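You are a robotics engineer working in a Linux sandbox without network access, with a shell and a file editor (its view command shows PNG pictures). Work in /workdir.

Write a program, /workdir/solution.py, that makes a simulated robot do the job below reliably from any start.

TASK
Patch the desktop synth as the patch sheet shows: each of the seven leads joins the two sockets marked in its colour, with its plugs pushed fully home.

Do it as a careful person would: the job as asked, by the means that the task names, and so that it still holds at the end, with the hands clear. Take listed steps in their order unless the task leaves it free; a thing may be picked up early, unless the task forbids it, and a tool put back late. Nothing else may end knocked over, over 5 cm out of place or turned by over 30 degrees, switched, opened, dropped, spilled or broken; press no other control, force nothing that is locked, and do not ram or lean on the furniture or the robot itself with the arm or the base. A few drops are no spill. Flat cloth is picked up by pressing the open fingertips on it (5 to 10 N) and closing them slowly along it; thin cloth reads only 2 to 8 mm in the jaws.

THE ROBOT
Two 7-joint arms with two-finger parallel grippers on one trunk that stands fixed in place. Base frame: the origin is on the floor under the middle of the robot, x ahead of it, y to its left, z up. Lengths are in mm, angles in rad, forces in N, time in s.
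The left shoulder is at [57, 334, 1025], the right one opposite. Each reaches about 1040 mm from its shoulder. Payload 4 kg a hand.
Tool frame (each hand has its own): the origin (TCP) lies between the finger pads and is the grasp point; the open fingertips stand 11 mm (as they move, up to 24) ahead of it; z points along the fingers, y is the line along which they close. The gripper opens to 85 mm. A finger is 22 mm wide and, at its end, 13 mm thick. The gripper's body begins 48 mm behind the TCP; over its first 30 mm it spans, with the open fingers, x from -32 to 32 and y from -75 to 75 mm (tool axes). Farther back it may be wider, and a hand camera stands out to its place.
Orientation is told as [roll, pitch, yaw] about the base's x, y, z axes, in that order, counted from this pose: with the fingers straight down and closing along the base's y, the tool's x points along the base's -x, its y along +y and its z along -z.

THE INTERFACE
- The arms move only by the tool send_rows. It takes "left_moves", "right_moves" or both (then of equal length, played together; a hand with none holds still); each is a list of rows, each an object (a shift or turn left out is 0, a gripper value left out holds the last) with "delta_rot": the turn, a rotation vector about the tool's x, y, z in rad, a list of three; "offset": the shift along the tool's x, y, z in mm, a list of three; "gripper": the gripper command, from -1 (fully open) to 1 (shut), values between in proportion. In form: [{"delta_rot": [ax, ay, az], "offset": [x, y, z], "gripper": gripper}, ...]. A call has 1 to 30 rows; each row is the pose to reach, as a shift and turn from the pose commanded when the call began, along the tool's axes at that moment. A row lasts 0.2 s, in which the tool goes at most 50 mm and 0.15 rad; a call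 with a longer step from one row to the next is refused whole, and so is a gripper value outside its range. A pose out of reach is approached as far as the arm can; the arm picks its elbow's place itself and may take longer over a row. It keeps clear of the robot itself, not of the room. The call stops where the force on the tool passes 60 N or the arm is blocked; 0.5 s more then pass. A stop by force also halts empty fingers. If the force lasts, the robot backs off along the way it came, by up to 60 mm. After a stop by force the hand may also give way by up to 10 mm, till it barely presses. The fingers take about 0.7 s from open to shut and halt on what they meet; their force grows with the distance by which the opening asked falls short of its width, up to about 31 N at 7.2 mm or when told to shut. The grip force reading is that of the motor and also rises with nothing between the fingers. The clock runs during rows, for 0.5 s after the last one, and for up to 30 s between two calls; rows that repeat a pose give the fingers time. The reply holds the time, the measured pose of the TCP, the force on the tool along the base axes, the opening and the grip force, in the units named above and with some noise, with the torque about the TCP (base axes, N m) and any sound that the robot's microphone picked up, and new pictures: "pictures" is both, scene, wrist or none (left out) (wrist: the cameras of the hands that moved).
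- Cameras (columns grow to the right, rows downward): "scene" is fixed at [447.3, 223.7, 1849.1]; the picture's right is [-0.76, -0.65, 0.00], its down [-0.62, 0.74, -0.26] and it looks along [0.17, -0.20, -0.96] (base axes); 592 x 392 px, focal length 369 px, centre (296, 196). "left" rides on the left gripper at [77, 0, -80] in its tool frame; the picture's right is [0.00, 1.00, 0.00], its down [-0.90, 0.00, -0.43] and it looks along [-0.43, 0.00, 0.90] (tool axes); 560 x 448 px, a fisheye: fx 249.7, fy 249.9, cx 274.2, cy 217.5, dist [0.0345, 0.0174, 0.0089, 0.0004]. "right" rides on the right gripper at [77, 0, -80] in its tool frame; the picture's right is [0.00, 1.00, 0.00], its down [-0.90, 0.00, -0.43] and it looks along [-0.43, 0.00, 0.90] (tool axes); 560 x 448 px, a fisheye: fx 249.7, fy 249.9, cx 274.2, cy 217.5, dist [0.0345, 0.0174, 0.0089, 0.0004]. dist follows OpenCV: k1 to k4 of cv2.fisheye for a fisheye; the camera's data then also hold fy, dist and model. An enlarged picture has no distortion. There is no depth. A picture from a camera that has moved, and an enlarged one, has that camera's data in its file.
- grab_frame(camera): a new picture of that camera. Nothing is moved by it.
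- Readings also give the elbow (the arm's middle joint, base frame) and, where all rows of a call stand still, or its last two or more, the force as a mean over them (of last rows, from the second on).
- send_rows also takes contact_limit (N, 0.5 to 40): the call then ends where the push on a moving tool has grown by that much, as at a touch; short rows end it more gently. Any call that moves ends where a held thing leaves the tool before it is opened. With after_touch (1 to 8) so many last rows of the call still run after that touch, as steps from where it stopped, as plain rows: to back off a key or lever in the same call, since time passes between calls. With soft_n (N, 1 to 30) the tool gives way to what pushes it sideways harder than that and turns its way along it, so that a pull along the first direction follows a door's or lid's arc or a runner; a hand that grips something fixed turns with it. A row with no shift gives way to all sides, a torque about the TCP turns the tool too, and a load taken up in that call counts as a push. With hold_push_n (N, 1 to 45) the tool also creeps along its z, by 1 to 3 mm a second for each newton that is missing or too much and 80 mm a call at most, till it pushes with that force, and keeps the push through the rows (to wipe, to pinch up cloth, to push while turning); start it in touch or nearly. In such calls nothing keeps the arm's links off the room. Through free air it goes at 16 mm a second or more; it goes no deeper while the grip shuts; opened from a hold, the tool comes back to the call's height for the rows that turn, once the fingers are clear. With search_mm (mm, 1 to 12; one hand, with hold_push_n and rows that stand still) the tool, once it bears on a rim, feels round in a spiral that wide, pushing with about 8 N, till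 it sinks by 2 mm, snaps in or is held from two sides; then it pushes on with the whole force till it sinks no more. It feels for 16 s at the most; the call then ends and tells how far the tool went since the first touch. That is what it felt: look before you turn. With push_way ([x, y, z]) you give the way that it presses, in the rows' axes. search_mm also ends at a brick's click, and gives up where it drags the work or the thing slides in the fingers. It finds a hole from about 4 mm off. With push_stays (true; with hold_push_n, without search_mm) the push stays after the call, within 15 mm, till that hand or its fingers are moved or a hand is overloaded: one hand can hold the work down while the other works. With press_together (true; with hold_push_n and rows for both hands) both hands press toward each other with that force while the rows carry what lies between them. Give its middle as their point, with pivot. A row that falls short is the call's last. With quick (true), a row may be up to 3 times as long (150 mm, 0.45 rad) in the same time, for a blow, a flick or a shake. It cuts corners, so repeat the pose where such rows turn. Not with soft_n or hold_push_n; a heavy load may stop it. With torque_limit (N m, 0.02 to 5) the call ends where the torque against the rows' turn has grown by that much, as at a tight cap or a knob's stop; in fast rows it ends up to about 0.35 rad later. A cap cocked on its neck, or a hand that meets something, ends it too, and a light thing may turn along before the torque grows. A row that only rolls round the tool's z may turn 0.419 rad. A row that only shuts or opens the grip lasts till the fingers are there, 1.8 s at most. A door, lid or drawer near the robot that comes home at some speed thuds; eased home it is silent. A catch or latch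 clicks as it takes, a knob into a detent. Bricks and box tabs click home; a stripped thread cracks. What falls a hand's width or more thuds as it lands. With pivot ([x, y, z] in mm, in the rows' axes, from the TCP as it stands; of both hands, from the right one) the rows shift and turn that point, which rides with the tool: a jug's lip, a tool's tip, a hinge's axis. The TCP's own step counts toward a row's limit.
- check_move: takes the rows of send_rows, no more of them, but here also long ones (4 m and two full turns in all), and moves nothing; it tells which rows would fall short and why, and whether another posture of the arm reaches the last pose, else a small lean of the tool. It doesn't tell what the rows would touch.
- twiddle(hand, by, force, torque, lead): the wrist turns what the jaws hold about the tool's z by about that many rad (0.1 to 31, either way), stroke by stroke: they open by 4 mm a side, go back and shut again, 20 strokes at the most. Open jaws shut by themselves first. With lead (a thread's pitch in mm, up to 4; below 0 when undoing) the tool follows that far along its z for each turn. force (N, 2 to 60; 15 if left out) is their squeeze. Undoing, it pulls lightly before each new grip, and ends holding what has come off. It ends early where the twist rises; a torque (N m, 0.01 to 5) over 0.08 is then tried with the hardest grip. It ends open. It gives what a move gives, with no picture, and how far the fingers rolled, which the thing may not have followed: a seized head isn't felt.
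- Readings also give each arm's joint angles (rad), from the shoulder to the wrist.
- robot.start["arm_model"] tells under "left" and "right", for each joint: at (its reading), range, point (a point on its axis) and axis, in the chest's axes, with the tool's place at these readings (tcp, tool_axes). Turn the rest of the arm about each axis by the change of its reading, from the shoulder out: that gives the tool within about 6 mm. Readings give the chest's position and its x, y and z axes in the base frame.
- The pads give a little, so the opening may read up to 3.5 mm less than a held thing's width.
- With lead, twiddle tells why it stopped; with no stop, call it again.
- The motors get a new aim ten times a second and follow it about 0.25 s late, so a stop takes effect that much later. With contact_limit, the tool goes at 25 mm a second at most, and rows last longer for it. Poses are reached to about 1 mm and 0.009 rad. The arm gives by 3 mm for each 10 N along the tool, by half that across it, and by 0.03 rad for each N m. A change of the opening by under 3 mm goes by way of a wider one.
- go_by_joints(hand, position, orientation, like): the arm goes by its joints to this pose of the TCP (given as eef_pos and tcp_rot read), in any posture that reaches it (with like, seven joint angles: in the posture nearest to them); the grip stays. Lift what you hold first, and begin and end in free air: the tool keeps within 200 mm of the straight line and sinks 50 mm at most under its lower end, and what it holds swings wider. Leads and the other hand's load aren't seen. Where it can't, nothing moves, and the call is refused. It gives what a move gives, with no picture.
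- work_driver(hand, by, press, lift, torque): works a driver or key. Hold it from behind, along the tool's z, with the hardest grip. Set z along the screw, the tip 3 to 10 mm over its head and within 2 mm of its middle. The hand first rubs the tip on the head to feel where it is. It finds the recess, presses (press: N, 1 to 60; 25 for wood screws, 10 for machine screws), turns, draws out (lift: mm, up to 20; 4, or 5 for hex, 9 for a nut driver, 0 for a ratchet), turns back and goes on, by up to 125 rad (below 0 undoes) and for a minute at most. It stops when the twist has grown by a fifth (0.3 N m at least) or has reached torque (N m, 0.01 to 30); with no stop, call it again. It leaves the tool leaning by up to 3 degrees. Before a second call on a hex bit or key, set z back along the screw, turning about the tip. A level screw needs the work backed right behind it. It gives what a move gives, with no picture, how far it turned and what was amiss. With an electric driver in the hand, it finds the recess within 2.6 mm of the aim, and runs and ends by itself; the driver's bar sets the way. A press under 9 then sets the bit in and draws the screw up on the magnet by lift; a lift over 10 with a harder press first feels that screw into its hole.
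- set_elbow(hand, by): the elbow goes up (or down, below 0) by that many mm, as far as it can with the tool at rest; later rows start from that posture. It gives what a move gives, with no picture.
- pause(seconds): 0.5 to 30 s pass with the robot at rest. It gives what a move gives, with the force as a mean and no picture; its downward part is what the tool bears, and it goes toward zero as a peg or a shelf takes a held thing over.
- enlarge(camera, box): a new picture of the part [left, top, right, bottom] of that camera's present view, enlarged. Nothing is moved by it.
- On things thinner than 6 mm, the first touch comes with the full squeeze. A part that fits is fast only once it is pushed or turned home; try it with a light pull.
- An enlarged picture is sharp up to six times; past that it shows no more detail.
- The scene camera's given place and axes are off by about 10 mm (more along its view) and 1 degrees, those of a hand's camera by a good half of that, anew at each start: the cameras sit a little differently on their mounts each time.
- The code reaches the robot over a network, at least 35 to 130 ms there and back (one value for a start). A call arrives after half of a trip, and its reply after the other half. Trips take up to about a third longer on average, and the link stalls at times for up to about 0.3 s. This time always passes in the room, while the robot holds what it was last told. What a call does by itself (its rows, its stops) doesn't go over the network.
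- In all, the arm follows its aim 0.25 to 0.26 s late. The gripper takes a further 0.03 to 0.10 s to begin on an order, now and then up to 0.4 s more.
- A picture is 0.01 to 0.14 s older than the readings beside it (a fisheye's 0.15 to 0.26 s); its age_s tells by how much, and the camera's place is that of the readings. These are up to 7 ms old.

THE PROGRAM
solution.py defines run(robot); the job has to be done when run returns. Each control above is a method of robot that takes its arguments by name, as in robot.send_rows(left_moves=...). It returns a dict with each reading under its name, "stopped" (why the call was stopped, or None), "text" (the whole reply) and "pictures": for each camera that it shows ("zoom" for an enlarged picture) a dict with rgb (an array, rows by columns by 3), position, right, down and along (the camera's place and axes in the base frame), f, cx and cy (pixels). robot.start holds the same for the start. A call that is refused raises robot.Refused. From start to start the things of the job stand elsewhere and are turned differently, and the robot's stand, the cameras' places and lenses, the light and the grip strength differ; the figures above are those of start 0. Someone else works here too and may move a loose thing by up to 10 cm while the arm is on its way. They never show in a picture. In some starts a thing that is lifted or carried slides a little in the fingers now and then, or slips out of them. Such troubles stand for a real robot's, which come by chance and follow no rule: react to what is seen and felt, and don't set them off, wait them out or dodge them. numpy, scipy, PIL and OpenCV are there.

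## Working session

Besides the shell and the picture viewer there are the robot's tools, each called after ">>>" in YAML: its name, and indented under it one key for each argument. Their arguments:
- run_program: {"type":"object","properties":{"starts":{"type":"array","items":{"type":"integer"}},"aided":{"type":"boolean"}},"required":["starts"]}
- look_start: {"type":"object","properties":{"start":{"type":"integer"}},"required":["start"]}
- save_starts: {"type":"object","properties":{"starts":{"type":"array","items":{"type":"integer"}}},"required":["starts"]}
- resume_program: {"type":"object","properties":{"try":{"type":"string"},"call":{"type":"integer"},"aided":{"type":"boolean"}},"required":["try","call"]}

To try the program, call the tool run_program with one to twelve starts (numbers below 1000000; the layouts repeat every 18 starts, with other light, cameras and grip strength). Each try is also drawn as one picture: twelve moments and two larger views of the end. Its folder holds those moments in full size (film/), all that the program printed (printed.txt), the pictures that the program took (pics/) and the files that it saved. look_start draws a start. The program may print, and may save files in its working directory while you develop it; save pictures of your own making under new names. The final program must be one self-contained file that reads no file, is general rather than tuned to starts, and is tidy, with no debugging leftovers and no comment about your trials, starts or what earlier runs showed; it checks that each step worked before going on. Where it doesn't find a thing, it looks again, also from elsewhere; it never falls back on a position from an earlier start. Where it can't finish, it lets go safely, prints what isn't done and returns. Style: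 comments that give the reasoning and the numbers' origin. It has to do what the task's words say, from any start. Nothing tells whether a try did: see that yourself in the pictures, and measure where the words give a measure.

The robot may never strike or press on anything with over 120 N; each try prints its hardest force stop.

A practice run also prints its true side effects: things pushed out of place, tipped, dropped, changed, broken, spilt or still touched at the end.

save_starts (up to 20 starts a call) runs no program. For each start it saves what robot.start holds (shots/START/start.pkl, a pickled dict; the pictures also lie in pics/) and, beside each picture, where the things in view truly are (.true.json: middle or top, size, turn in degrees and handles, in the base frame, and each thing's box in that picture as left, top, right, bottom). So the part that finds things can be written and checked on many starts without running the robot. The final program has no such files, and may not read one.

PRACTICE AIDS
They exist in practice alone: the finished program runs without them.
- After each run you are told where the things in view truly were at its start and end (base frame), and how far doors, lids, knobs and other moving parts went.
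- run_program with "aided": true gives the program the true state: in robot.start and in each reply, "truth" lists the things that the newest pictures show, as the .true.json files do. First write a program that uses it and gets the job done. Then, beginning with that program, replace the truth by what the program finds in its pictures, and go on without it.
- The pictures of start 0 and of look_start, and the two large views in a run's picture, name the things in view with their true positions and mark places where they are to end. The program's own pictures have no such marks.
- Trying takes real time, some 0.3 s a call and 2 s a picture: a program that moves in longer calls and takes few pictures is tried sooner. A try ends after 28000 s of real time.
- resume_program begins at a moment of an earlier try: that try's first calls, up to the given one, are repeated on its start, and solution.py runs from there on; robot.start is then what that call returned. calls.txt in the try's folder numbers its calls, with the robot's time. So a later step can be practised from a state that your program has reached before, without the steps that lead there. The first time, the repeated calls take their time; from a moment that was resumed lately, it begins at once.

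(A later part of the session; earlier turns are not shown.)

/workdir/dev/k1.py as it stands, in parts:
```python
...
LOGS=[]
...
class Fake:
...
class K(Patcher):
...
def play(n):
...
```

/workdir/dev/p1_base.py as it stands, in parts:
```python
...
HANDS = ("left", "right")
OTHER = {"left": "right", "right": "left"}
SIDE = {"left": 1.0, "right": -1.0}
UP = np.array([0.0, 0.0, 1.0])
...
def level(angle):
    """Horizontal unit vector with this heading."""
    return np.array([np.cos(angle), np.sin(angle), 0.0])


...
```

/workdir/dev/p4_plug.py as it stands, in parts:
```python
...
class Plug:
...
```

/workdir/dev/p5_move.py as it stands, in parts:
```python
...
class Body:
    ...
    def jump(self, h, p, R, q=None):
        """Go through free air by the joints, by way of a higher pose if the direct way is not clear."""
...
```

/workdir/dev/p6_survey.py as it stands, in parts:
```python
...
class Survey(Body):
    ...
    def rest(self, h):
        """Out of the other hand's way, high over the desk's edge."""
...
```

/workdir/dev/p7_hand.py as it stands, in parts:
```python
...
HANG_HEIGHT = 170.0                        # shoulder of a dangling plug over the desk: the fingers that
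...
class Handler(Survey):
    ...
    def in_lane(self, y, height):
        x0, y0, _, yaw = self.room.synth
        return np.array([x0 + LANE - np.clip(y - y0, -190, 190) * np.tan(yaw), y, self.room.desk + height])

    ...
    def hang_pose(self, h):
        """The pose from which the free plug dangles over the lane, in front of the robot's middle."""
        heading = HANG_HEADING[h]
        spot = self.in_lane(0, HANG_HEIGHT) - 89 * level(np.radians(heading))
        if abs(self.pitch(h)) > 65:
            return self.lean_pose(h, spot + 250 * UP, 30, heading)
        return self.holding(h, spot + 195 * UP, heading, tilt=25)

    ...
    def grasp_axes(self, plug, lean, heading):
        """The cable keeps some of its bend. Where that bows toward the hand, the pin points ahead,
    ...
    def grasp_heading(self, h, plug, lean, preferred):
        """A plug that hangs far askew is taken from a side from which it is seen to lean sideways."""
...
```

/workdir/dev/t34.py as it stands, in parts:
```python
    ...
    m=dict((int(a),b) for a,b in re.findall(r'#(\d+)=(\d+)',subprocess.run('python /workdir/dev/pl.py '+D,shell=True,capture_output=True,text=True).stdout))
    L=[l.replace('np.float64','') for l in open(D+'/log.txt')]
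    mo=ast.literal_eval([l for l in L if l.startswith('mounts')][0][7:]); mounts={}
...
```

```bash
cd /workdir; sed -n 70,100p dev/k1.py; cat > dev/k2.py <<'EOF'
"""grasp_heading with askew plugs"""
import sys; sys.argv=sys.argv[:1]
exec(open('/workdir/dev/k1.py').read().split('def play(n):')[0])
r=Fake(0); b=r.b=K(r); b.room.synth=np.array([705,-60,795,0.]); b.room.walls[0]=-585; b.room.front=500
for holder in HANDS:
    h=OTHER[holder]
    b.held={holder:Plug([20,0,15],[1,0,0],1)}
    for k in HANDS: b.rest(k)
    p,R=b.hang_pose(holder); b.jump(holder,p,R)
    for az in range(0,360,45):
        for tilt in (12,33):
            del LOGS[:]
            plug=Plug(b.in_lane(0,HANG_HEIGHT)+[15,-SIDE[h]*10,0],np.sin(np.radians(tilt))*level(np.radians(az))-np.cos(np.radians(tilt))*UP)
            hd=b.grasp_heading(h,plug,38,22); R=b.grasp_axes(plug,38,hd); w=R.T@plug.way
            print(h,az,tilt,'heading',round(hd),'pitch',round(np.degrees(np.arctan2(w[0],w[2]))),'side',round(w[1],2),[l.split()[1:] for l in LOGS])
EOF
python dev/k2.py | cut -c1-220
```

```text
    seen.setdefault('blue',{(690,y0+440,747),(680,y0+480,747)})
    b.true={c:[Plug(p,[0,sg,0] if c=='yellow' else level(np.pi+b.rng.uniform(-.4,.4))) for p in ps] for c,ps in seen.items()}
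    try:
        z=795; b.rest('left'); assert b.view_from('right',[705,-60,z],400,(15,25),(15,25),above=.3)
        b.room.synth=np.array([np.clip(x0,690,724),y0,795,0.]); b.rest('right'); b.find_wall(0)
        b.patch={'red':[0,9],'yellow':[1,11],'white':[2,12],'green':[3,10],'blue':[5,14],'orange':[6,15],'purple':[7,13]}; b.lying=dict(b.true)
        b.patch_all()
    except Trouble as t: LOGS.append('FATAL '+str(t))
    W=r.worst
    print(n,b.room.synth[:2].round() if b.room.synth is not None else None,'t',round(r.t),b.open_leads(),[l[:90] for l in LOGS if l.startswith(('TROUBLE','FATAL','SHORT'))][:5])
    print('    ',' '.join(l.split()[2][0]+l.split()[1][0]+':'+l.split()[-3]+'/'+l.split()[-1] for l in LOGS if l.startswith('  pushed')))
    if W: print('    ',{f:min(w[6] for w in W if w[0]==f) for f in sorted({w[0] for w in W}) if min(w[6] for w in W if w[0]==f)<.3})
for n in map(int,sys.argv[1:]): play(n)
right 0 12 heading 54 pitch 41 side -0.15 [['22', '0.12', '0.2']]
right 0 33 heading 54 pitch 35 side -0.17 [['22', '0.32', '0.4'], ['38', '0.19', '0.3'], ['8', '0.42', '0.4'], ['54', '0.04', '0.2'], ['-8', '0.5', '0.4'], ['70', '-0.11', '0.1']]
right 45 12 heading 54 pitch 42 side -0.03 [['22', '0.21', '0.2']]
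right 45 33 heading 102 pitch 36 side -0.17 [['22', '0.54', '0.2'], ['38', '0.5', '0.2'], ['8', '0.54', '0.3'], ['54', '0.41', '0.2'], ['-8', '0.51', '0.4'], ['70', '0.3', '0.2']]
right 90 12 heading 54 pitch 42 side 0.12 [['22', '0.17', '0.2']]
right 90 33 heading 40 pitch 34 side 0.17 [['22', '0.44', '0.2'], ['38', '0.51', '0.2'], ['8', '0.35', '0.3'], ['54', '0.54', '0.2'], ['-8', '0.22', '0.3'], ['70', '0.53', '0.2']]
right 135 12 heading 54 pitch 39 side 0.15 [['22', '0.03', '0.1']]
right 135 33 heading 54 pitch 40 side 0.15 [['22', '0.08', '0.1'], ['38', '0.23', '0.2'], ['8', '-0.05', '0.1'], ['54', '0.35', '0.2'], ['-8', '-0.2', '0.1'], ['70', '0.45', '0.2']]
right 180 12 heading 54 pitch 38 side 0.15 [['22', '-0.12', '0.1']]
right 180 33 heading 54 pitch 46 side 0.17 [['22', '-0.32', '0.1'], ['38', '-0.19', '0.1'], ['8', '-0.42', '0.1'], ['54', '-0.04', '0.2'], ['-8', '-0.5', '0.2'], ['70', '0.11', '200.0']]
right 225 12 heading 54 pitch 38 side 0.03 [['22', '-0.21', '0.1']]
right 225 33 heading 86 pitch 51 side 0.17 [['22', '-0.54', '0.1'], ['38', '-0.5', '0.1'], ['8', '-0.54', '0.1'], ['54', '-0.41', '0.1'], ['-8', '-0.51', '0.2'], ['70', '-0.3', '200.0']]
right 270 12 heading 54 pitch 38 side -0.12 [['22', '-0.17', '0.1']]
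right 270 33 heading 40 pitch 47 side -0.17 [['22', '-0.44', '0.1'], ['38', '-0.51', '0.1'], ['8', '-0.35', '0.1'], ['54', '-0.54', '0.1'], ['-8', '-0.22', '101.8'], ['70', '-0.53', '0.1']]
right 315 12 heading 54 pitch 38 side -0.15 [['22', '-0.03', '0.1']]
right 315 33 heading 54 pitch 38 side -0.15 [['22', '-0.08', '0.2'], ['38', '-0.23', '0.1'], ['8', '0.05', '0.3'], ['54', '-0.35', '0.1'], ['-8', '0.2', '0.4'], ['70', '-0.45', '0.1']]
left 0 12 heading -54 pitch 41 side 0.15 [['22', '0.12', '0.2']]
left 0 33 heading -54 pitch 35 side 0.17 [['22', '0.32', '0.4'], ['38', '0.19', '0.3'], ['8', '0.42', '0.4'], ['54', '0.04', '0.2'], ['-8', '0.5', '0.4'], ['70', '-0.11', '0.1']]
left 45 12 heading -54 pitch 38 side 0.15 [['22', '-0.03', '0.1']]
left 45 33 heading -54 pitch 38 side 0.15 [['22', '-0.08', '0.2'], ['38', '-0.23', '0.1'], ['8', '0.05', '0.3'], ['54', '-0.35', '0.1'], ['-8', '0.2', '0.4'], ['70', '-0.45', '0.1']]
left 90 12 heading -54 pitch 38 side 0.12 [['22', '-0.17', '0.1']]
left 90 33 heading -40 pitch 47 side 0.17 [['22', '-0.44', '0.1'], ['38', '-0.51', '0.1'], ['8', '-0.35', '0.1'], ['54', '-0.54', '0.1'], ['-8', '-0.22', '101.8'], ['70', '-0.53', '0.1']]
left 135 12 heading -54 pitch 38 side -0.03 [['22', '-0.21', '0.1']]
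left 135 33 heading -86 pitch 51 side -0.17 [['22', '-0.54', '0.1'], ['38', '-0.5', '0.1'], ['8', '-0.54', '0.1'], ['54', '-0.41', '0.1'], ['-8', '-0.51', '0.2'], ['70', '-0.3', '200.0']]
left 180 12 heading -54 pitch 38 side -0.15 [['22', '-0.12', '0.1']]
left 180 33 heading -54 pitch 46 side -0.17 [['22', '-0.32', '0.1'], ['38', '-0.19', '0.1'], ['8', '-0.42', '0.1'], ['54', '-0.04', '0.2'], ['-8', '-0.5', '0.2'], ['70', '0.11', '200.0']]
left 225 12 heading -54 pitch 39 side -0.15 [['22', '0.03', '0.1']]
left 225 33 heading -54 pitch 40 side -0.15 [['22', '0.08', '0.1'], ['38', '0.23', '0.2'], ['8', '-0.05', '0.1'], ['54', '0.35', '0.2'], ['-8', '-0.2', '0.1'], ['70', '0.45', '0.2']]
left 270 12 heading -54 pitch 42 side -0.12 [['22', '0.17', '0.2']]
left 270 33 heading -40 pitch 34 side -0.17 [['22', '0.44', '0.2'], ['38', '0.51', '0.2'], ['8', '0.35', '0.3'], ['54', '0.54', '0.2'], ['-8', '0.22', '0.3'], ['70', '0.53', '0.2']]
left 315 12 heading -54 pitch 42 side 0.03 [['22', '0.21', '0.2']]
left 315 33 heading -102 pitch 36 side 0.17 [['22', '0.54', '0.2'], ['38', '0.5', '0.2'], ['8', '0.54', '0.3'], ['54', '0.41', '0.2'], ['-8', '0.51', '0.4'], ['70', '0.3', '0.2']]
```

>>> run_program:
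  starts: [229,247,265,237,255,242,244,240,241,245,248,250]

```text
start 229: the program ran to its end; ended at 1346 s after 661 calls; force stops 0; side effects: none; picture: runs/021_start229/film.png
truly, at the start (base frame, mm): red synth lead middle [676.0, 163.0, 743.0]; red synth plug middle [576.0, 157.0, 747.0], turned -119.0 degrees; red synth plug middle [583.0, 201.0, 747.0], turned 94.0 degrees; yellow synth lead middle [603.0, -248.0, 754.0]; yellow synth plug middle [576.0, -195.0, 747.0], turned 104.0 degrees; yellow synth plug middle [620.0, -192.0, 747.0], turned 54.0 degrees; white synth lead middle [817.0, -449.0, 743.0]; white synth plug middle [722.0, -480.0, 747.0], turned -119.0 degrees; white synth plug middle [717.0, -436.0, 747.0], turned 135.0 degrees; green synth lead middle [649.0, -318.0, 745.0]; green synth plug middle [576.0, -301.0, 747.0], turned -97.0 degrees; green synth plug middle [575.0, -257.0, 747.0], turned 92.0 degrees; blue synth lead middle [786.0, 298.0, 743.0]; blue synth plug middle [701.0, 245.0, 747.0], turned -91.0 degrees; blue synth plug middle [687.0, 286.0, 747.0], turned 127.0 degrees; orange synth lead middle [696.0, -499.0, 743.0]
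truly, at the end (base frame, mm): red synth lead middle [743.0, -54.0, 875.0]; red synth plug middle [692.0, -51.0, 803.0], turned 52.0 degrees; red synth plug middle [734.0, -8.0, 803.0], turned -117.0 degrees; yellow synth lead middle [737.0, -110.0, 834.0]; yellow synth plug middle [698.0, -131.0, 803.0], turned 64.0 degrees; yellow synth plug middle [738.0, -48.0, 803.0], turned 57.0 degrees; white synth lead middle [736.0, -136.0, 890.0]; white synth plug middle [741.0, -87.0, 804.0], turned -123.0 degrees; white synth plug middle [701.0, -171.0, 803.0], turned 129.0 degrees; green synth lead middle [755.0, -102.0, 844.0]; green synth plug middle [744.0, -127.0, 803.0], turned 88.0 degrees; green synth plug middle [695.0, -91.0, 803.0], turned -91.0 degrees; blue synth lead middle [759.0, -254.0, 872.0]; blue synth plug middle [707.0, -251.0, 803.0], turned 50.0 degrees; blue synth plug middle [750.0, -207.0, 803.0], turned -117.0 degrees; orange synth lead middle [763.0, -290.0, 847.0]
open [] troubles 1 sim 1346.0

start 247: the program ran to its end; ended at 1669 s after 814 calls; force stops 0; side effects: none; picture: runs/021_start247/film.png
truly, at the start (base frame, mm): red synth lead middle [676.0, 163.0, 743.0]; red synth plug middle [576.0, 157.0, 747.0], turned -119.0 degrees; red synth plug middle [583.0, 201.0, 747.0], turned 94.0 degrees; yellow synth lead middle [603.0, -248.0, 754.0]; yellow synth plug middle [576.0, -195.0, 747.0], turned 104.0 degrees; yellow synth plug middle [620.0, -192.0, 747.0], turned 54.0 degrees; white synth lead middle [817.0, -449.0, 743.0]; white synth plug middle [722.0, -480.0, 747.0], turned -119.0 degrees; white synth plug middle [717.0, -436.0, 747.0], turned 135.0 degrees; green synth lead middle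 [649.0, -318.0, 745.0]; green synth plug middle [576.0, -301.0, 747.0], turned -97.0 degrees; green synth plug middle [575.0, -257.0, 747.0], turned 92.0 degrees; blue synth lead middle [786.0, 298.0, 743.0]; blue synth plug middle [701.0, 245.0, 747.0], turned -91.0 degrees; blue synth plug middle [687.0, 286.0, 747.0], turned 127.0 degrees; orange synth lead middle [696.0, -499.0, 743.0]
truly, at the end (base frame, mm): red synth lead middle [744.0, -54.0, 848.0]; red synth plug middle [688.0, -52.0, 803.0], turned 52.0 degrees; red synth plug middle [731.0, -7.0, 803.0], turned -124.0 degrees; yellow synth lead middle [733.0, -107.0, 824.0]; yellow synth plug middle [696.0, -131.0, 803.0], turned 86.0 degrees; yellow synth plug middle [735.0, -47.0, 803.0], turned -3.0 degrees; white synth lead middle [735.0, -128.0, 886.0]; white synth plug middle [738.0, -88.0, 803.0], turned -121.0 degrees; white synth plug middle [699.0, -171.0, 803.0], turned 105.0 degrees; green synth lead middle [746.0, -95.0, 830.0]; green synth plug middle [742.0, -127.0, 803.0], turned 91.0 degrees; green synth plug middle [692.0, -91.0, 803.0], turned -91.0 degrees; blue synth lead middle [759.0, -254.0, 871.0]; blue synth plug middle [707.0, -251.0, 803.0], turned 49.0 degrees; blue synth plug middle [749.0, -207.0, 803.0], turned -120.0 degrees; orange synth lead middle [763.0, -287.0, 840.0]
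open [] troubles 2 sim 1668.5

start 265: the program ran to its end; ended at 1412 s after 700 calls; force stops 0; side effects: none; picture: runs/021_start265/film.png
truly, at the start (base frame, mm): red synth lead middle [676.0, 163.0, 743.0]; red synth plug middle [576.0, 157.0, 747.0], turned -119.0 degrees; red synth plug middle [583.0, 201.0, 747.0], turned 94.0 degrees; yellow synth lead middle [603.0, -248.0, 754.0]; yellow synth plug middle [576.0, -195.0, 747.0], turned 104.0 degrees; yellow synth plug middle [620.0, -192.0, 747.0], turned 54.0 degrees; white synth lead middle [817.0, -449.0, 743.0]; white synth plug middle [722.0, -480.0, 747.0], turned -119.0 degrees; white synth plug middle [717.0, -436.0, 747.0], turned 135.0 degrees; green synth lead middle [649.0, -318.0, 745.0]; green synth plug middle [576.0, -301.0, 747.0], turned -97.0 degrees; green synth plug middle [575.0, -257.0, 747.0], turned 92.0 degrees; blue synth lead middle [786.0, 298.0, 743.0]; blue synth plug middle [701.0, 245.0, 747.0], turned -91.0 degrees; blue synth plug middle [687.0, 286.0, 747.0], turned 127.0 degrees; orange synth lead middle [696.0, -499.0, 743.0]
truly, at the end (base frame, mm): red synth lead middle [743.0, -54.0, 874.0]; red synth plug middle [692.0, -51.0, 803.0], turned 51.0 degrees; red synth plug middle [734.0, -8.0, 803.0], turned -117.0 degrees; yellow synth lead middle [733.0, -111.0, 826.0]; yellow synth plug middle [698.0, -131.0, 803.0], turned 68.0 degrees; yellow synth plug middle [737.0, -48.0, 803.0], turned 62.0 degrees; white synth lead middle [724.0, -129.0, 884.0]; white synth plug middle [741.0, -87.0, 803.0], turned -127.0 degrees; white synth plug middle [701.0, -171.0, 803.0], turned 128.0 degrees; green synth lead middle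 [758.0, -101.0, 841.0]; green synth plug middle [744.0, -127.0, 803.0], turned 91.0 degrees; green synth plug middle [695.0, -91.0, 803.0], turned -91.0 degrees; blue synth lead middle [759.0, -253.0, 875.0]; blue synth plug middle [707.0, -251.0, 803.0], turned 50.0 degrees; blue synth plug middle [750.0, -207.0, 803.0], turned -114.0 degrees; orange synth lead middle [755.0, -287.0, 831.0]
open [] troubles 1 sim 1412.3

start 237: the program ran to its end; ended at 1347 s after 663 calls; force stops 0; side effects: none; picture: runs/021_start237/film.png
truly, at the start (base frame, mm): red synth lead middle [725.0, 284.0, 743.0]; red synth plug middle [632.0, 248.0, 747.0], turned -101.0 degrees; red synth plug middle [625.0, 291.0, 747.0], turned 112.0 degrees; yellow synth lead middle [581.0, -10.0, 743.0]; yellow synth plug middle [548.0, 84.0, 747.0], turned 172.0 degrees; yellow synth plug middle [592.0, 89.0, 747.0], turned 66.0 degrees; white synth lead middle [716.0, -326.0, 747.0]; white synth plug middle [628.0, -363.0, 747.0], turned -67.0 degrees; white synth plug middle [623.0, -322.0, 749.0], turned -74.0 degrees; green synth lead middle [654.0, -250.0, 744.0]; green synth plug middle [571.0, -237.0, 747.0], turned -102.0 degrees; green synth plug middle [572.0, -193.0, 747.0], turned 95.0 degrees; blue synth lead middle [755.0, 350.0, 743.0]; blue synth plug middle [658.0, 373.0, 747.0], turned -136.0 degrees; blue synth plug middle [677.0, 412.0, 747.0], turned 82.0 degrees; orange synth lead middle [674.0, -441.0, 743.0]
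truly, at the end (base frame, mm): red synth lead middle [734.0, 40.0, 869.0]; red synth plug middle [681.0, 44.0, 803.0], turned 55.0 degrees; red synth plug middle [725.0, 86.0, 803.0], turned -119.0 degrees; yellow synth lead middle [736.0, 2.0, 853.0]; yellow synth plug middle [727.0, 46.0, 803.0], turned -121.0 degrees; yellow synth plug middle [685.0, -36.0, 803.0], turned 129.0 degrees; white synth lead middle [741.0, -45.0, 843.0]; white synth plug middle [687.0, -76.0, 803.0], turned -53.0 degrees; white synth plug middle [729.0, 6.0, 803.0], turned 58.0 degrees; green synth lead middle [728.0, -6.0, 830.0]; green synth plug middle [731.0, -34.0, 803.0], turned 96.0 degrees; green synth plug middle [683.0, 4.0, 803.0], turned -85.0 degrees; blue synth lead middle [741.0, -160.0, 875.0]; blue synth plug middle [690.0, -155.0, 804.0], turned 51.0 degrees; blue synth plug middle [735.0, -114.0, 803.0], turned -121.0 degrees; orange synth lead middle [680.0, -154.0, 839.0]
open [] troubles 1 sim 1347.1

start 255: the program ran to its end; ended at 1246 s after 634 calls; force stops 0; side effects: none; picture: runs/021_start255/film.png
truly, at the start (base frame, mm): red synth lead middle [725.0, 284.0, 743.0]; red synth plug middle [632.0, 248.0, 747.0], turned -101.0 degrees; red synth plug middle [625.0, 291.0, 747.0], turned 112.0 degrees; yellow synth lead middle [581.0, -10.0, 743.0]; yellow synth plug middle [548.0, 84.0, 747.0], turned 172.0 degrees; yellow synth plug middle [592.0, 89.0, 747.0], turned 66.0 degrees; white synth lead middle [716.0, -326.0, 747.0]; white synth plug middle [628.0, -363.0, 747.0], turned -67.0 degrees; white synth plug middle [623.0, -322.0, 749.0], turned -74.0 degrees; green synth lead middle [654.0, -250.0, 744.0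]; green synth plug middle [571.0, -237.0, 747.0], turned -102.0 degrees; green synth plug middle [572.0, -193.0, 747.0], turned 95.0 degrees; blue synth lead middle [755.0, 350.0, 743.0]; blue synth plug middle [658.0, 373.0, 747.0], turned -136.0 degrees; blue synth plug middle [677.0, 412.0, 747.0], turned 82.0 degrees; orange synth lead middle [674.0, -441.0, 743.0]
truly, at the end (base frame, mm): red synth lead middle [734.0, 43.0, 874.0]; red synth plug middle [681.0, 44.0, 803.0], turned 57.0 degrees; red synth plug middle [725.0, 86.0, 803.0], turned -125.0 degrees; yellow synth lead middle [736.0, -2.0, 862.0]; yellow synth plug middle [727.0, 46.0, 803.0], turned -125.0 degrees; yellow synth plug middle [685.0, -36.0, 803.0], turned 133.0 degrees; white synth lead middle [728.0, -40.0, 881.0]; white synth plug middle [687.0, -76.0, 803.0], turned -31.0 degrees; white synth plug middle [729.0, 6.0, 803.0], turned 35.0 degrees; green synth lead middle [737.0, -9.0, 840.0]; green synth plug middle [731.0, -34.0, 803.0], turned 100.0 degrees; green synth plug middle [683.0, 4.0, 803.0], turned -85.0 degrees; blue synth lead middle [742.0, -160.0, 874.0]; blue synth plug middle [690.0, -155.0, 803.0], turned 54.0 degrees; blue synth plug middle [735.0, -114.0, 803.0], turned -120.0 degrees; orange synth lead middle [694.0, -174.0, 843.0]
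open [] troubles 0 sim 1245.7

start 242: the program ran to its end; ended at 1272 s after 627 calls; force stops 0; side effects: none; picture: runs/021_start242/film.png
truly, at the start (base frame, mm): red synth lead middle [748.0, 287.0, 743.0]; red synth plug middle [652.0, 260.0, 747.0], turned -107.0 degrees; red synth plug middle [650.0, 304.0, 747.0], turned 106.0 degrees; yellow synth lead middle [559.0, -24.0, 743.0]; yellow synth plug middle [556.0, 76.0, 747.0], turned 154.0 degrees; yellow synth plug middle [599.0, 68.0, 747.0], turned 48.0 degrees; white synth lead middle [689.0, -353.0, 745.0]; white synth plug middle [598.0, -395.0, 747.0], turned 103.0 degrees; white synth plug middle [589.0, -358.0, 747.0], turned 97.0 degrees; green synth lead middle [665.0, -322.0, 743.0]; green synth plug middle [566.0, -303.0, 747.0], turned -121.0 degrees; green synth plug middle [584.0, -263.0, 747.0], turned 85.0 degrees; blue synth lead middle [777.0, 442.0, 743.0]; blue synth plug middle [689.0, 395.0, 747.0], turned -95.0 degrees; blue synth plug middle [677.0, 438.0, 747.0], turned 123.0 degrees; orange synth lead middle [771.0, -476.0, 743.0]
truly, at the end (base frame, mm): red synth lead middle [724.0, 54.0, 864.0]; red synth plug middle [669.0, 59.0, 804.0], turned 52.0 degrees; red synth plug middle [714.0, 99.0, 803.0], turned -120.0 degrees; yellow synth lead middle [719.0, 5.0, 822.0]; yellow synth plug middle [714.0, 59.0, 803.0], turned -128.0 degrees; yellow synth plug middle [668.0, -21.0, 803.0], turned 127.0 degrees; white synth lead middle [718.0, -34.0, 851.0]; white synth plug middle [669.0, -61.0, 803.0], turned 137.0 degrees; white synth plug middle [714.0, 19.0, 803.0], turned -67.0 degrees; green synth lead middle [721.0, 29.0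, 856.0]; green synth plug middle [715.0, -21.0, 803.0], turned 127.0 degrees; green synth plug middle [668.0, 19.0, 803.0], turned -63.0 degrees; blue synth lead middle [722.0, -148.0, 853.0]; blue synth plug middle [669.0, -141.0, 803.0], turned 52.0 degrees; blue synth plug middle [715.0, -101.0, 803.0], turned -117.0 degrees; orange synth lead middle [666.0, -146.0, 832.0]
open [] troubles 0 sim 1272.1

start 244: the program ran to its end; ended at 1261 s after 616 calls; force stops 0; side effects: none; picture: runs/021_start244/film.png
truly, at the start (base frame, mm): red synth lead middle [835.0, 269.0, 743.0]; red synth plug middle [739.0, 240.0, 747.0], turned -95.0 degrees; red synth plug middle [736.0, 283.0, 747.0], turned 108.0 degrees; yellow synth lead middle [543.0, -78.0, 743.0]; yellow synth plug middle [562.0, 20.0, 747.0], turned 141.0 degrees; yellow synth plug middle [602.0, 3.0, 747.0], turned 35.0 degrees; white synth lead middle [731.0, -394.0, 743.0]; white synth plug middle [631.0, -399.0, 747.0], turned -122.0 degrees; white synth plug middle [639.0, -355.0, 747.0], turned 118.0 degrees; green synth lead middle [663.0, -255.0, 744.0]; green synth plug middle [574.0, -229.0, 747.0], turned -121.0 degrees; green synth plug middle [587.0, -187.0, 747.0], turned 80.0 degrees; blue synth lead middle [743.0, 360.0, 743.0]; blue synth plug middle [648.0, 390.0, 747.0], turned -140.0 degrees; blue synth plug middle [670.0, 428.0, 747.0], turned 78.0 degrees; orange synth lead middle [764.0, -477.0, 743.0]
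truly, at the end (base frame, mm): red synth lead middle [745.0, 49.0, 871.0]; red synth plug middle [693.0, 57.0, 803.0], turned 49.0 degrees; red synth plug middle [741.0, 95.0, 803.0], turned -114.0 degrees; yellow synth lead middle [729.0, 4.0, 863.0]; yellow synth plug middle [740.0, 55.0, 803.0], turned -130.0 degrees; yellow synth plug middle [690.0, -23.0, 803.0], turned 131.0 degrees; white synth lead middle [740.0, -29.0, 880.0]; white synth plug middle [688.0, -63.0, 803.0], turned 114.0 degrees; white synth plug middle [737.0, 15.0, 803.0], turned -51.0 degrees; green synth lead middle [736.0, 15.0, 847.0]; green synth plug middle [736.0, -25.0, 803.0], turned 123.0 degrees; green synth plug middle [692.0, 17.0, 803.0], turned -89.0 degrees; blue synth lead middle [737.0, -153.0, 856.0]; blue synth plug middle [684.0, -143.0, 804.0], turned 46.0 degrees; blue synth plug middle [732.0, -105.0, 803.0], turned -112.0 degrees; orange synth lead middle [681.0, -145.0, 828.0]
open [] troubles 0 sim 1261.0

start 240: the program ran to its end; ended at 1481 s after 776 calls; force stops 0; side effects: none; picture: runs/021_start240/film.png
truly, at the start (base frame, mm): red synth lead middle [801.0, 409.0, 743.0]; red synth plug middle [716.0, 356.0, 747.0], turned -90.0 degrees; red synth plug middle [701.0, 398.0, 747.0], turned 123.0 degrees; yellow synth lead middle [568.0, -1.0, 743.0]; yellow synth plug middle [545.0, 96.0, 747.0], turned 166.0 degrees; yellow synth plug middle [589.0, 97.0, 747.0], turned 60.0 degrees; white synth lead middle [758.0, -286.0, 743.0]; white synth plug middle [659.0, -301.0, 747.0], turned -116.0 degrees; white synth plug middle [662.0, -258.0, 747.0], turned 124.0 degrees; green synth lead middle [701.0, -193.0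, 743.0]; green synth plug middle [604.0, -217.0, 747.0], turned -111.0 degrees; green synth plug middle [603.0, -173.0, 747.0], turned 129.0 degrees; blue synth lead middle [808.0, 500.0, 743.0]; blue synth plug middle [708.0, 501.0, 747.0], turned -124.0 degrees; blue synth plug middle [719.0, 544.0, 747.0], turned 94.0 degrees; orange synth lead middle [705.0, -429.0, 743.0]
truly, at the end (base frame, mm): red synth lead middle [716.0, 140.0, 862.0]; red synth plug middle [660.0, 145.0, 803.0], turned 56.0 degrees; red synth plug middle [706.0, 185.0, 803.0], turned -121.0 degrees; yellow synth lead middle [709.0, 92.0, 828.0]; yellow synth plug middle [706.0, 145.0, 803.0], turned -131.0 degrees; yellow synth plug middle [660.0, 65.0, 803.0], turned 128.0 degrees; white synth lead middle [707.0, 51.0, 829.0]; white synth plug middle [661.0, 25.0, 803.0], turned 122.0 degrees; white synth plug middle [706.0, 105.0, 803.0], turned -51.0 degrees; green synth lead middle [706.0, 116.0, 841.0]; green synth plug middle [707.0, 65.0, 803.0], turned 115.0 degrees; green synth plug middle [660.0, 104.0, 803.0], turned -52.0 degrees; blue synth lead middle [683.0, -14.0, 893.0]; blue synth plug middle [707.0, -15.0, 803.0], turned -137.0 degrees; blue synth plug middle [661.0, -56.0, 803.0], turned 136.0 degrees; orange synth lead middle [654.0, -72.0, 855.0]
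open [] troubles 3 sim 1481.1

start 241: the program ran to its end; ended at 1341 s after 680 calls; force stops 0; side effects: none; picture: runs/021_start241/film.png
truly, at the start (base frame, mm): red synth lead middle [777.0, 416.0, 743.0]; red synth plug middle [702.0, 351.0, 747.0], turned 163.0 degrees; red synth plug middle [680.0, 389.0, 747.0], turned -92.0 degrees; yellow synth lead middle [554.0, -51.0, 743.0]; yellow synth plug middle [544.0, 49.0, 747.0], turned 158.0 degrees; yellow synth plug middle [587.0, 44.0, 747.0], turned 52.0 degrees; white synth lead middle [712.0, -268.0, 743.0]; white synth plug middle [613.0, -284.0, 747.0], turned -115.0 degrees; white synth plug middle [616.0, -240.0, 747.0], turned 125.0 degrees; green synth lead middle [712.0, -186.0, 743.0]; green synth plug middle [613.0, -203.0, 747.0], turned -115.0 degrees; green synth plug middle [616.0, -159.0, 747.0], turned 125.0 degrees; blue synth lead middle [703.0, 456.0, 743.0]; blue synth plug middle [604.0, 471.0, 747.0], turned -144.0 degrees; blue synth plug middle [620.0, 512.0, 747.0], turned 90.0 degrees; orange synth lead middle [789.0, -347.0, 743.0]
truly, at the end (base frame, mm): red synth lead middle [727.0, 143.0, 856.0]; red synth plug middle [680.0, 156.0, 803.0], turned 54.0 degrees; red synth plug middle [728.0, 193.0, 803.0], turned -108.0 degrees; yellow synth lead middle [732.0, 103.0, 846.0]; yellow synth plug middle [726.0, 153.0, 803.0], turned -133.0 degrees; yellow synth plug middle [674.0, 76.0, 803.0], turned 131.0 degrees; white synth lead middle [728.0, 60.0, 846.0]; white synth plug middle [672.0, 37.0, 803.0], turned 117.0 degrees; white synth plug middle [723.0, 113.0, 803.0], turned -54.0 degrees; green synth lead middle [729.0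, 118.0, 876.0]; green synth plug middle [720.0, 74.0, 803.0], turned 109.0 degrees; green synth plug middle [677.0, 116.0, 803.0], turned -51.0 degrees; blue synth lead middle [717.0, -55.0, 871.0]; blue synth plug middle [667.0, -43.0, 803.0], turned 54.0 degrees; blue synth plug middle [715.0, -6.0, 803.0], turned -133.0 degrees; orange synth lead middle [667.0, -61.0, 839.0]
open [] troubles 0 sim 1340.8

start 245: the program ran to its end; ended at 1418 s after 716 calls; force stops 0; side effects: none; picture: runs/021_start245/film.png
truly, at the start (base frame, mm): red synth lead middle [688.0, 308.0, 743.0]; red synth plug middle [588.0, 303.0, 747.0], turned -120.0 degrees; red synth plug middle [596.0, 347.0, 747.0], turned 94.0 degrees; yellow synth lead middle [585.0, 22.0, 743.0]; yellow synth plug middle [555.0, 118.0, 747.0], turned 169.0 degrees; yellow synth plug middle [599.0, 122.0, 747.0], turned 63.0 degrees; white synth lead middle [751.0, -298.0, 743.0]; white synth plug middle [662.0, -344.0, 747.0], turned -97.0 degrees; white synth plug middle [651.0, -301.0, 747.0], turned 143.0 degrees; green synth lead middle [736.0, -230.0, 743.0]; green synth plug middle [640.0, -258.0, 747.0], turned -109.0 degrees; green synth plug middle [637.0, -214.0, 747.0], turned 132.0 degrees; blue synth lead middle [807.0, 446.0, 743.0]; blue synth plug middle [719.0, 399.0, 747.0], turned -95.0 degrees; blue synth plug middle [708.0, 441.0, 747.0], turned 123.0 degrees; orange synth lead middle [689.0, -391.0, 743.0]
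truly, at the end (base frame, mm): red synth lead middle [722.0, 92.0, 866.0]; red synth plug middle [668.0, 98.0, 803.0], turned 53.0 degrees; red synth plug middle [714.0, 138.0, 803.0], turned -116.0 degrees; yellow synth lead middle [720.0, 49.0, 841.0]; yellow synth plug middle [714.0, 97.0, 803.0], turned -127.0 degrees; yellow synth plug middle [666.0, 18.0, 803.0], turned 122.0 degrees; white synth lead middle [704.0, 5.0, 830.0]; white synth plug middle [713.0, 58.0, 803.0], turned -120.0 degrees; white synth plug middle [665.0, -21.0, 803.0], turned 120.0 degrees; green synth lead middle [715.0, 68.0, 858.0]; green synth plug middle [712.0, 18.0, 803.0], turned 123.0 degrees; green synth plug middle [667.0, 58.0, 803.0], turned -53.0 degrees; blue synth lead middle [704.0, -101.0, 826.0]; blue synth plug middle [663.0, -101.0, 803.0], turned 64.0 degrees; blue synth plug middle [710.0, -62.0, 803.0], turned -121.0 degrees; orange synth lead middle [686.0, -129.0, 900.0]
open [] troubles 2 sim 1418.1

start 248: the program ran to its end; ended at 1248 s after 605 calls; force stops 0; side effects: none; picture: runs/021_start248/film.png
truly, at the start (base frame, mm): red synth lead middle [718.0, 285.0, 743.0]; red synth plug middle [622.0, 257.0, 747.0], turned -106.0 degrees; red synth plug middle [619.0, 301.0, 747.0], turned 107.0 degrees; yellow synth lead middle [536.0, -106.0, 743.0]; yellow synth plug middle [552.0, -8.0, 747.0], turned 86.0 degrees; yellow synth plug middle [593.0, -24.0, 747.0], turned 17.0 degrees; white synth lead middle [710.0, -371.0, 743.0]; white synth plug middle [613.0, -397.0, 747.0], turned -110.0 degrees; white synth plug middle [611.0, -353.0, 747.0], turned 130.0 degrees; green synth lead middle [667.0, -278.0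, 743.0]; green synth plug middle [569.0, -298.0, 747.0], turned -113.0 degrees; green synth plug middle [570.0, -254.0, 747.0], turned 127.0 degrees; blue synth lead middle [784.0, 474.0, 743.0]; blue synth plug middle [711.0, 406.0, 747.0], turned -80.0 degrees; blue synth plug middle [689.0, 444.0, 747.0], turned 138.0 degrees; orange synth lead middle [693.0, -482.0, 743.0]
truly, at the end (base frame, mm): red synth lead middle [719.0, 47.0, 864.0]; red synth plug middle [665.0, 52.0, 803.0], turned 50.0 degrees; red synth plug middle [709.0, 93.0, 803.0], turned -113.0 degrees; yellow synth lead middle [728.0, 5.0, 841.0]; yellow synth plug middle [711.0, 53.0, 803.0], turned -129.0 degrees; yellow synth plug middle [667.0, -28.0, 803.0], turned 134.0 degrees; white synth lead middle [721.0, -41.0, 852.0]; white synth plug middle [668.0, -68.0, 803.0], turned 119.0 degrees; white synth plug middle [712.0, 13.0, 803.0], turned -51.0 degrees; green synth lead middle [716.0, 25.0, 856.0]; green synth plug middle [713.0, -27.0, 803.0], turned 122.0 degrees; green synth plug middle [666.0, 12.0, 803.0], turned -55.0 degrees; blue synth lead middle [724.0, -155.0, 854.0]; blue synth plug middle [670.0, -148.0, 803.0], turned 56.0 degrees; blue synth plug middle [715.0, -107.0, 803.0], turned -120.0 degrees; orange synth lead middle [673.0, -166.0, 841.0]
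open [] troubles 0 sim 1247.5

start 250: the program ran to its end; ended at 1385 s after 704 calls; force stops 0; side effects: none; picture: runs/021_start250/film.png
truly, at the start (base frame, mm): red synth lead middle [767.0, 379.0, 743.0]; red synth plug middle [669.0, 353.0, 747.0], turned -103.0 degrees; red synth plug middle [669.0, 397.0, 747.0], turned 121.0 degrees; yellow synth lead middle [617.0, -57.0, 743.0]; yellow synth plug middle [556.0, 22.0, 747.0], turned -170.0 degrees; yellow synth plug middle [596.0, 41.0, 747.0], turned 86.0 degrees; white synth lead middle [704.0, -267.0, 743.0]; white synth plug middle [607.0, -294.0, 747.0], turned -109.0 degrees; white synth plug middle [605.0, -250.0, 747.0], turned 131.0 degrees; green synth lead middle [668.0, -156.0, 743.0]; green synth plug middle [572.0, -172.0, 747.0], turned -101.0 degrees; green synth plug middle [570.0, -128.0, 747.0], turned 99.0 degrees; blue synth lead middle [798.0, 422.0, 745.0]; blue synth plug middle [708.0, 466.0, 747.0], turned -123.0 degrees; blue synth plug middle [736.0, 500.0, 747.0], turned -130.0 degrees; orange synth lead middle [694.0, -389.0, 743.0]
truly, at the end (base frame, mm): red synth lead middle [741.0, 148.0, 863.0]; red synth plug middle [686.0, 151.0, 803.0], turned 53.0 degrees; red synth plug middle [729.0, 193.0, 803.0], turned -106.0 degrees; yellow synth lead middle [746.0, 96.0, 836.0]; yellow synth plug middle [732.0, 153.0, 803.0], turned -140.0 degrees; yellow synth plug middle [690.0, 71.0, 803.0], turned 136.0 degrees; white synth lead middle [751.0, 66.0, 853.0]; white synth plug middle [693.0, 31.0, 803.0], turned 128.0 degrees; white synth plug middle [734.0, 113.0, 803.0], turned -59.0 degrees; green synth lead middle [726.0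, 127.0, 841.0]; green synth plug middle [736.0, 74.0, 803.0], turned 120.0 degrees; green synth plug middle [688.0, 111.0, 803.0], turned -74.0 degrees; blue synth lead middle [720.0, -5.0, 892.0]; blue synth plug middle [741.0, -6.0, 803.0], turned -125.0 degrees; blue synth plug middle [697.0, -49.0, 803.0], turned 122.0 degrees; orange synth lead middle [702.0, -64.0, 843.0]
open [] troubles 2 sim 1385.3
```

```bash
cd /workdir; for d in runs/021_*; do echo "== $d"; grep -E "^(INJECT|TROUBLE|INSPECT|SYNTH|PRINT|LOST|STRETCH|END|SNAG)|heard: .*(pop|thud)|  usual" $d/log.txt | sed 's/np.float64//g' | cut -c1-150; done
```

```text
== runs/021_start229
TROUBLE yellow the right fingers met something beside the yellow plug t 124.1
SNAG stopped in row 2 (left hand): the force on the tool changed 
SNAG stopped in row 2 (left hand): the force on the tool changed 
SNAG stopped in row 2 (left hand): the force on the tool changed 
SNAG stopped in row 2 (left hand): the force on the tool changed 
SNAG stopped in row 15 (left hand): the force on the tool changed
  usual -1.3 {1: ((1.9), (0.93))}
INSPECT doubts set() proud [] set() gone [] {'snap': 14, 'pop': 0}
PRINT All seven leads are patched.
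END set() [] REAL 3061 sim 1346.0
== runs/021_start237
TROUBLE white the dangling white plug does not keep still t 493.2
  usual -1.4 {5: ((1.7), (0.61))}
INSPECT doubts set() proud [] set() gone [] {'snap': 14, 'pop': 0}
PRINT All seven leads are patched.
END set() [] REAL 3005 sim 1347.1
== runs/021_start240
TROUBLE yellow the dangling yellow plug does not keep still t 173.4
TROUBLE yellow two pictures of the dangling yellow plug disagree t 204.1
TROUBLE green stopped in row 1 (right hand): the force on the tool changed by as much as was asked; the commanded pose now l t 595.2
  usual -0.8 {3: ((1.8), (0.86))}
INSPECT doubts set() proud [] set() gone [] {'snap': 14, 'pop': 0}
PRINT All seven leads are patched.
END set() [] REAL 3523 sim 1481.1
== runs/021_start241
  usual -0.5 {}
  usual 0.0 {}
INSPECT doubts set() proud [] set() gone [5] {'snap': 14, 'pop': 0}
PRINT All seven leads are patched.
END set() [] REAL 3003 sim 1340.8
== runs/021_start242
  usual -0.7 {5: ((2.1), (0.69))}
  usual -0.8 {}
INSPECT doubts set() proud [] set() gone [] {'snap': 14, 'pop': 0}
PRINT All seven leads are patched.
END set() [] REAL 2776 sim 1272.1
== runs/021_start244
SNAG stopped in row 2 (left hand): the force on the tool changed 
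  usual 1.4 {}
  usual 0.0 {}
INSPECT doubts set() proud [] set() gone [] {'snap': 14, 'pop': 0}
PRINT All seven leads are patched.
END set() [] REAL 2768 sim 1261.0
== runs/021_start245
SNAG stopped in row 4 (left hand): the force on the tool changed 
SNAG stopped in row 2 (right hand): the force on the tool changed
TROUBLE orange the dangling orange plug does not keep still t 1222.7
TROUBLE orange the dangling orange plug does not keep still t 1249.2
SNAG stopped in row 2 (left hand): the force on the tool changed 
  usual -0.5 {3: ((11.7), (0.69)), 5: ((8.8), (0.77)), 6: ((1.8), (0.96))}
  usual -1.4 {}
INSPECT doubts set() proud [3, 5] set() gone [] {'snap': 14, 'pop': 0}
PRINT All seven leads are patched.
END set() [] REAL 3236 sim 1418.1
== runs/021_start247
TROUBLE yellow the yellow plug did not go into its socket t 265.6
TROUBLE white the white plug has slid in the right jaws t 747.8
#385 send_rows t=772.0 {'contact_limit': 40} | l [731.5, -83.1, 894.6] F[0.2, 0.6, -0.3] w13.4 q[0.77, 0.92, 0.53, 1.22, -0.96, 0.56, -2.36] e[304, 97
SYNTH MOVED
SNAG stopped in row 3 (left hand): the force on the tool changed 
  usual -1.1 {1: ((2.7), (1.0)), 11: ((1.7), (1.0)), 9: ((2.3), (0.85))}
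  usual -0.5 {}
INSPECT doubts set() proud [] {1} gone [] {'snap': 15, 'pop': 0}
  usual -0.7 {1: ((2.3), (0.93)), 2: ((5.0), (0.85)), 9: ((1.7), (0.84))}
  usual -1.0 {}
INSPECT doubts set() proud [2] set() gone [] {'snap': 15, 'pop': 0}
PRINT All seven leads are patched.
END set() [] REAL 3881 sim 1668.5
== runs/021_start248
  usual -0.5 {}
INSPECT doubts set() proud [] set() gone [] {'snap': 14, 'pop': 0}
PRINT All seven leads are patched.
END set() [] REAL 2729 sim 1247.5
== runs/021_start250
SNAG stopped in row 2 (right hand): the force on the tool changed
TROUBLE blue the dangling blue plug does not keep still t 1206.2
TROUBLE blue the dangling blue plug moves away from the left hand t 1273.1
  usual -1.3 {}
INSPECT doubts set() proud [] set() gone [] {'snap': 14, 'pop': 0}
PRINT All seven leads are patched.
END set() [] REAL 3089 sim 1385.3
== runs/021_start255
  usual -0.4 {}
INSPECT doubts set() proud [] set() gone [] {'snap': 14, 'pop': 0}
PRINT All seven leads are patched.
END set() [] REAL 2800 sim 1245.7
== runs/021_start265
TROUBLE yellow the right fingers met something beside the yellow plug t 108.6
  usual -2.0 {5: ((1.9), (0.77))}
INSPECT doubts set() proud [] set() gone [] {'snap': 14, 'pop': 0}
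PRINT All seven leads are patched.
END set() [] REAL 3285 sim 1412.3
```

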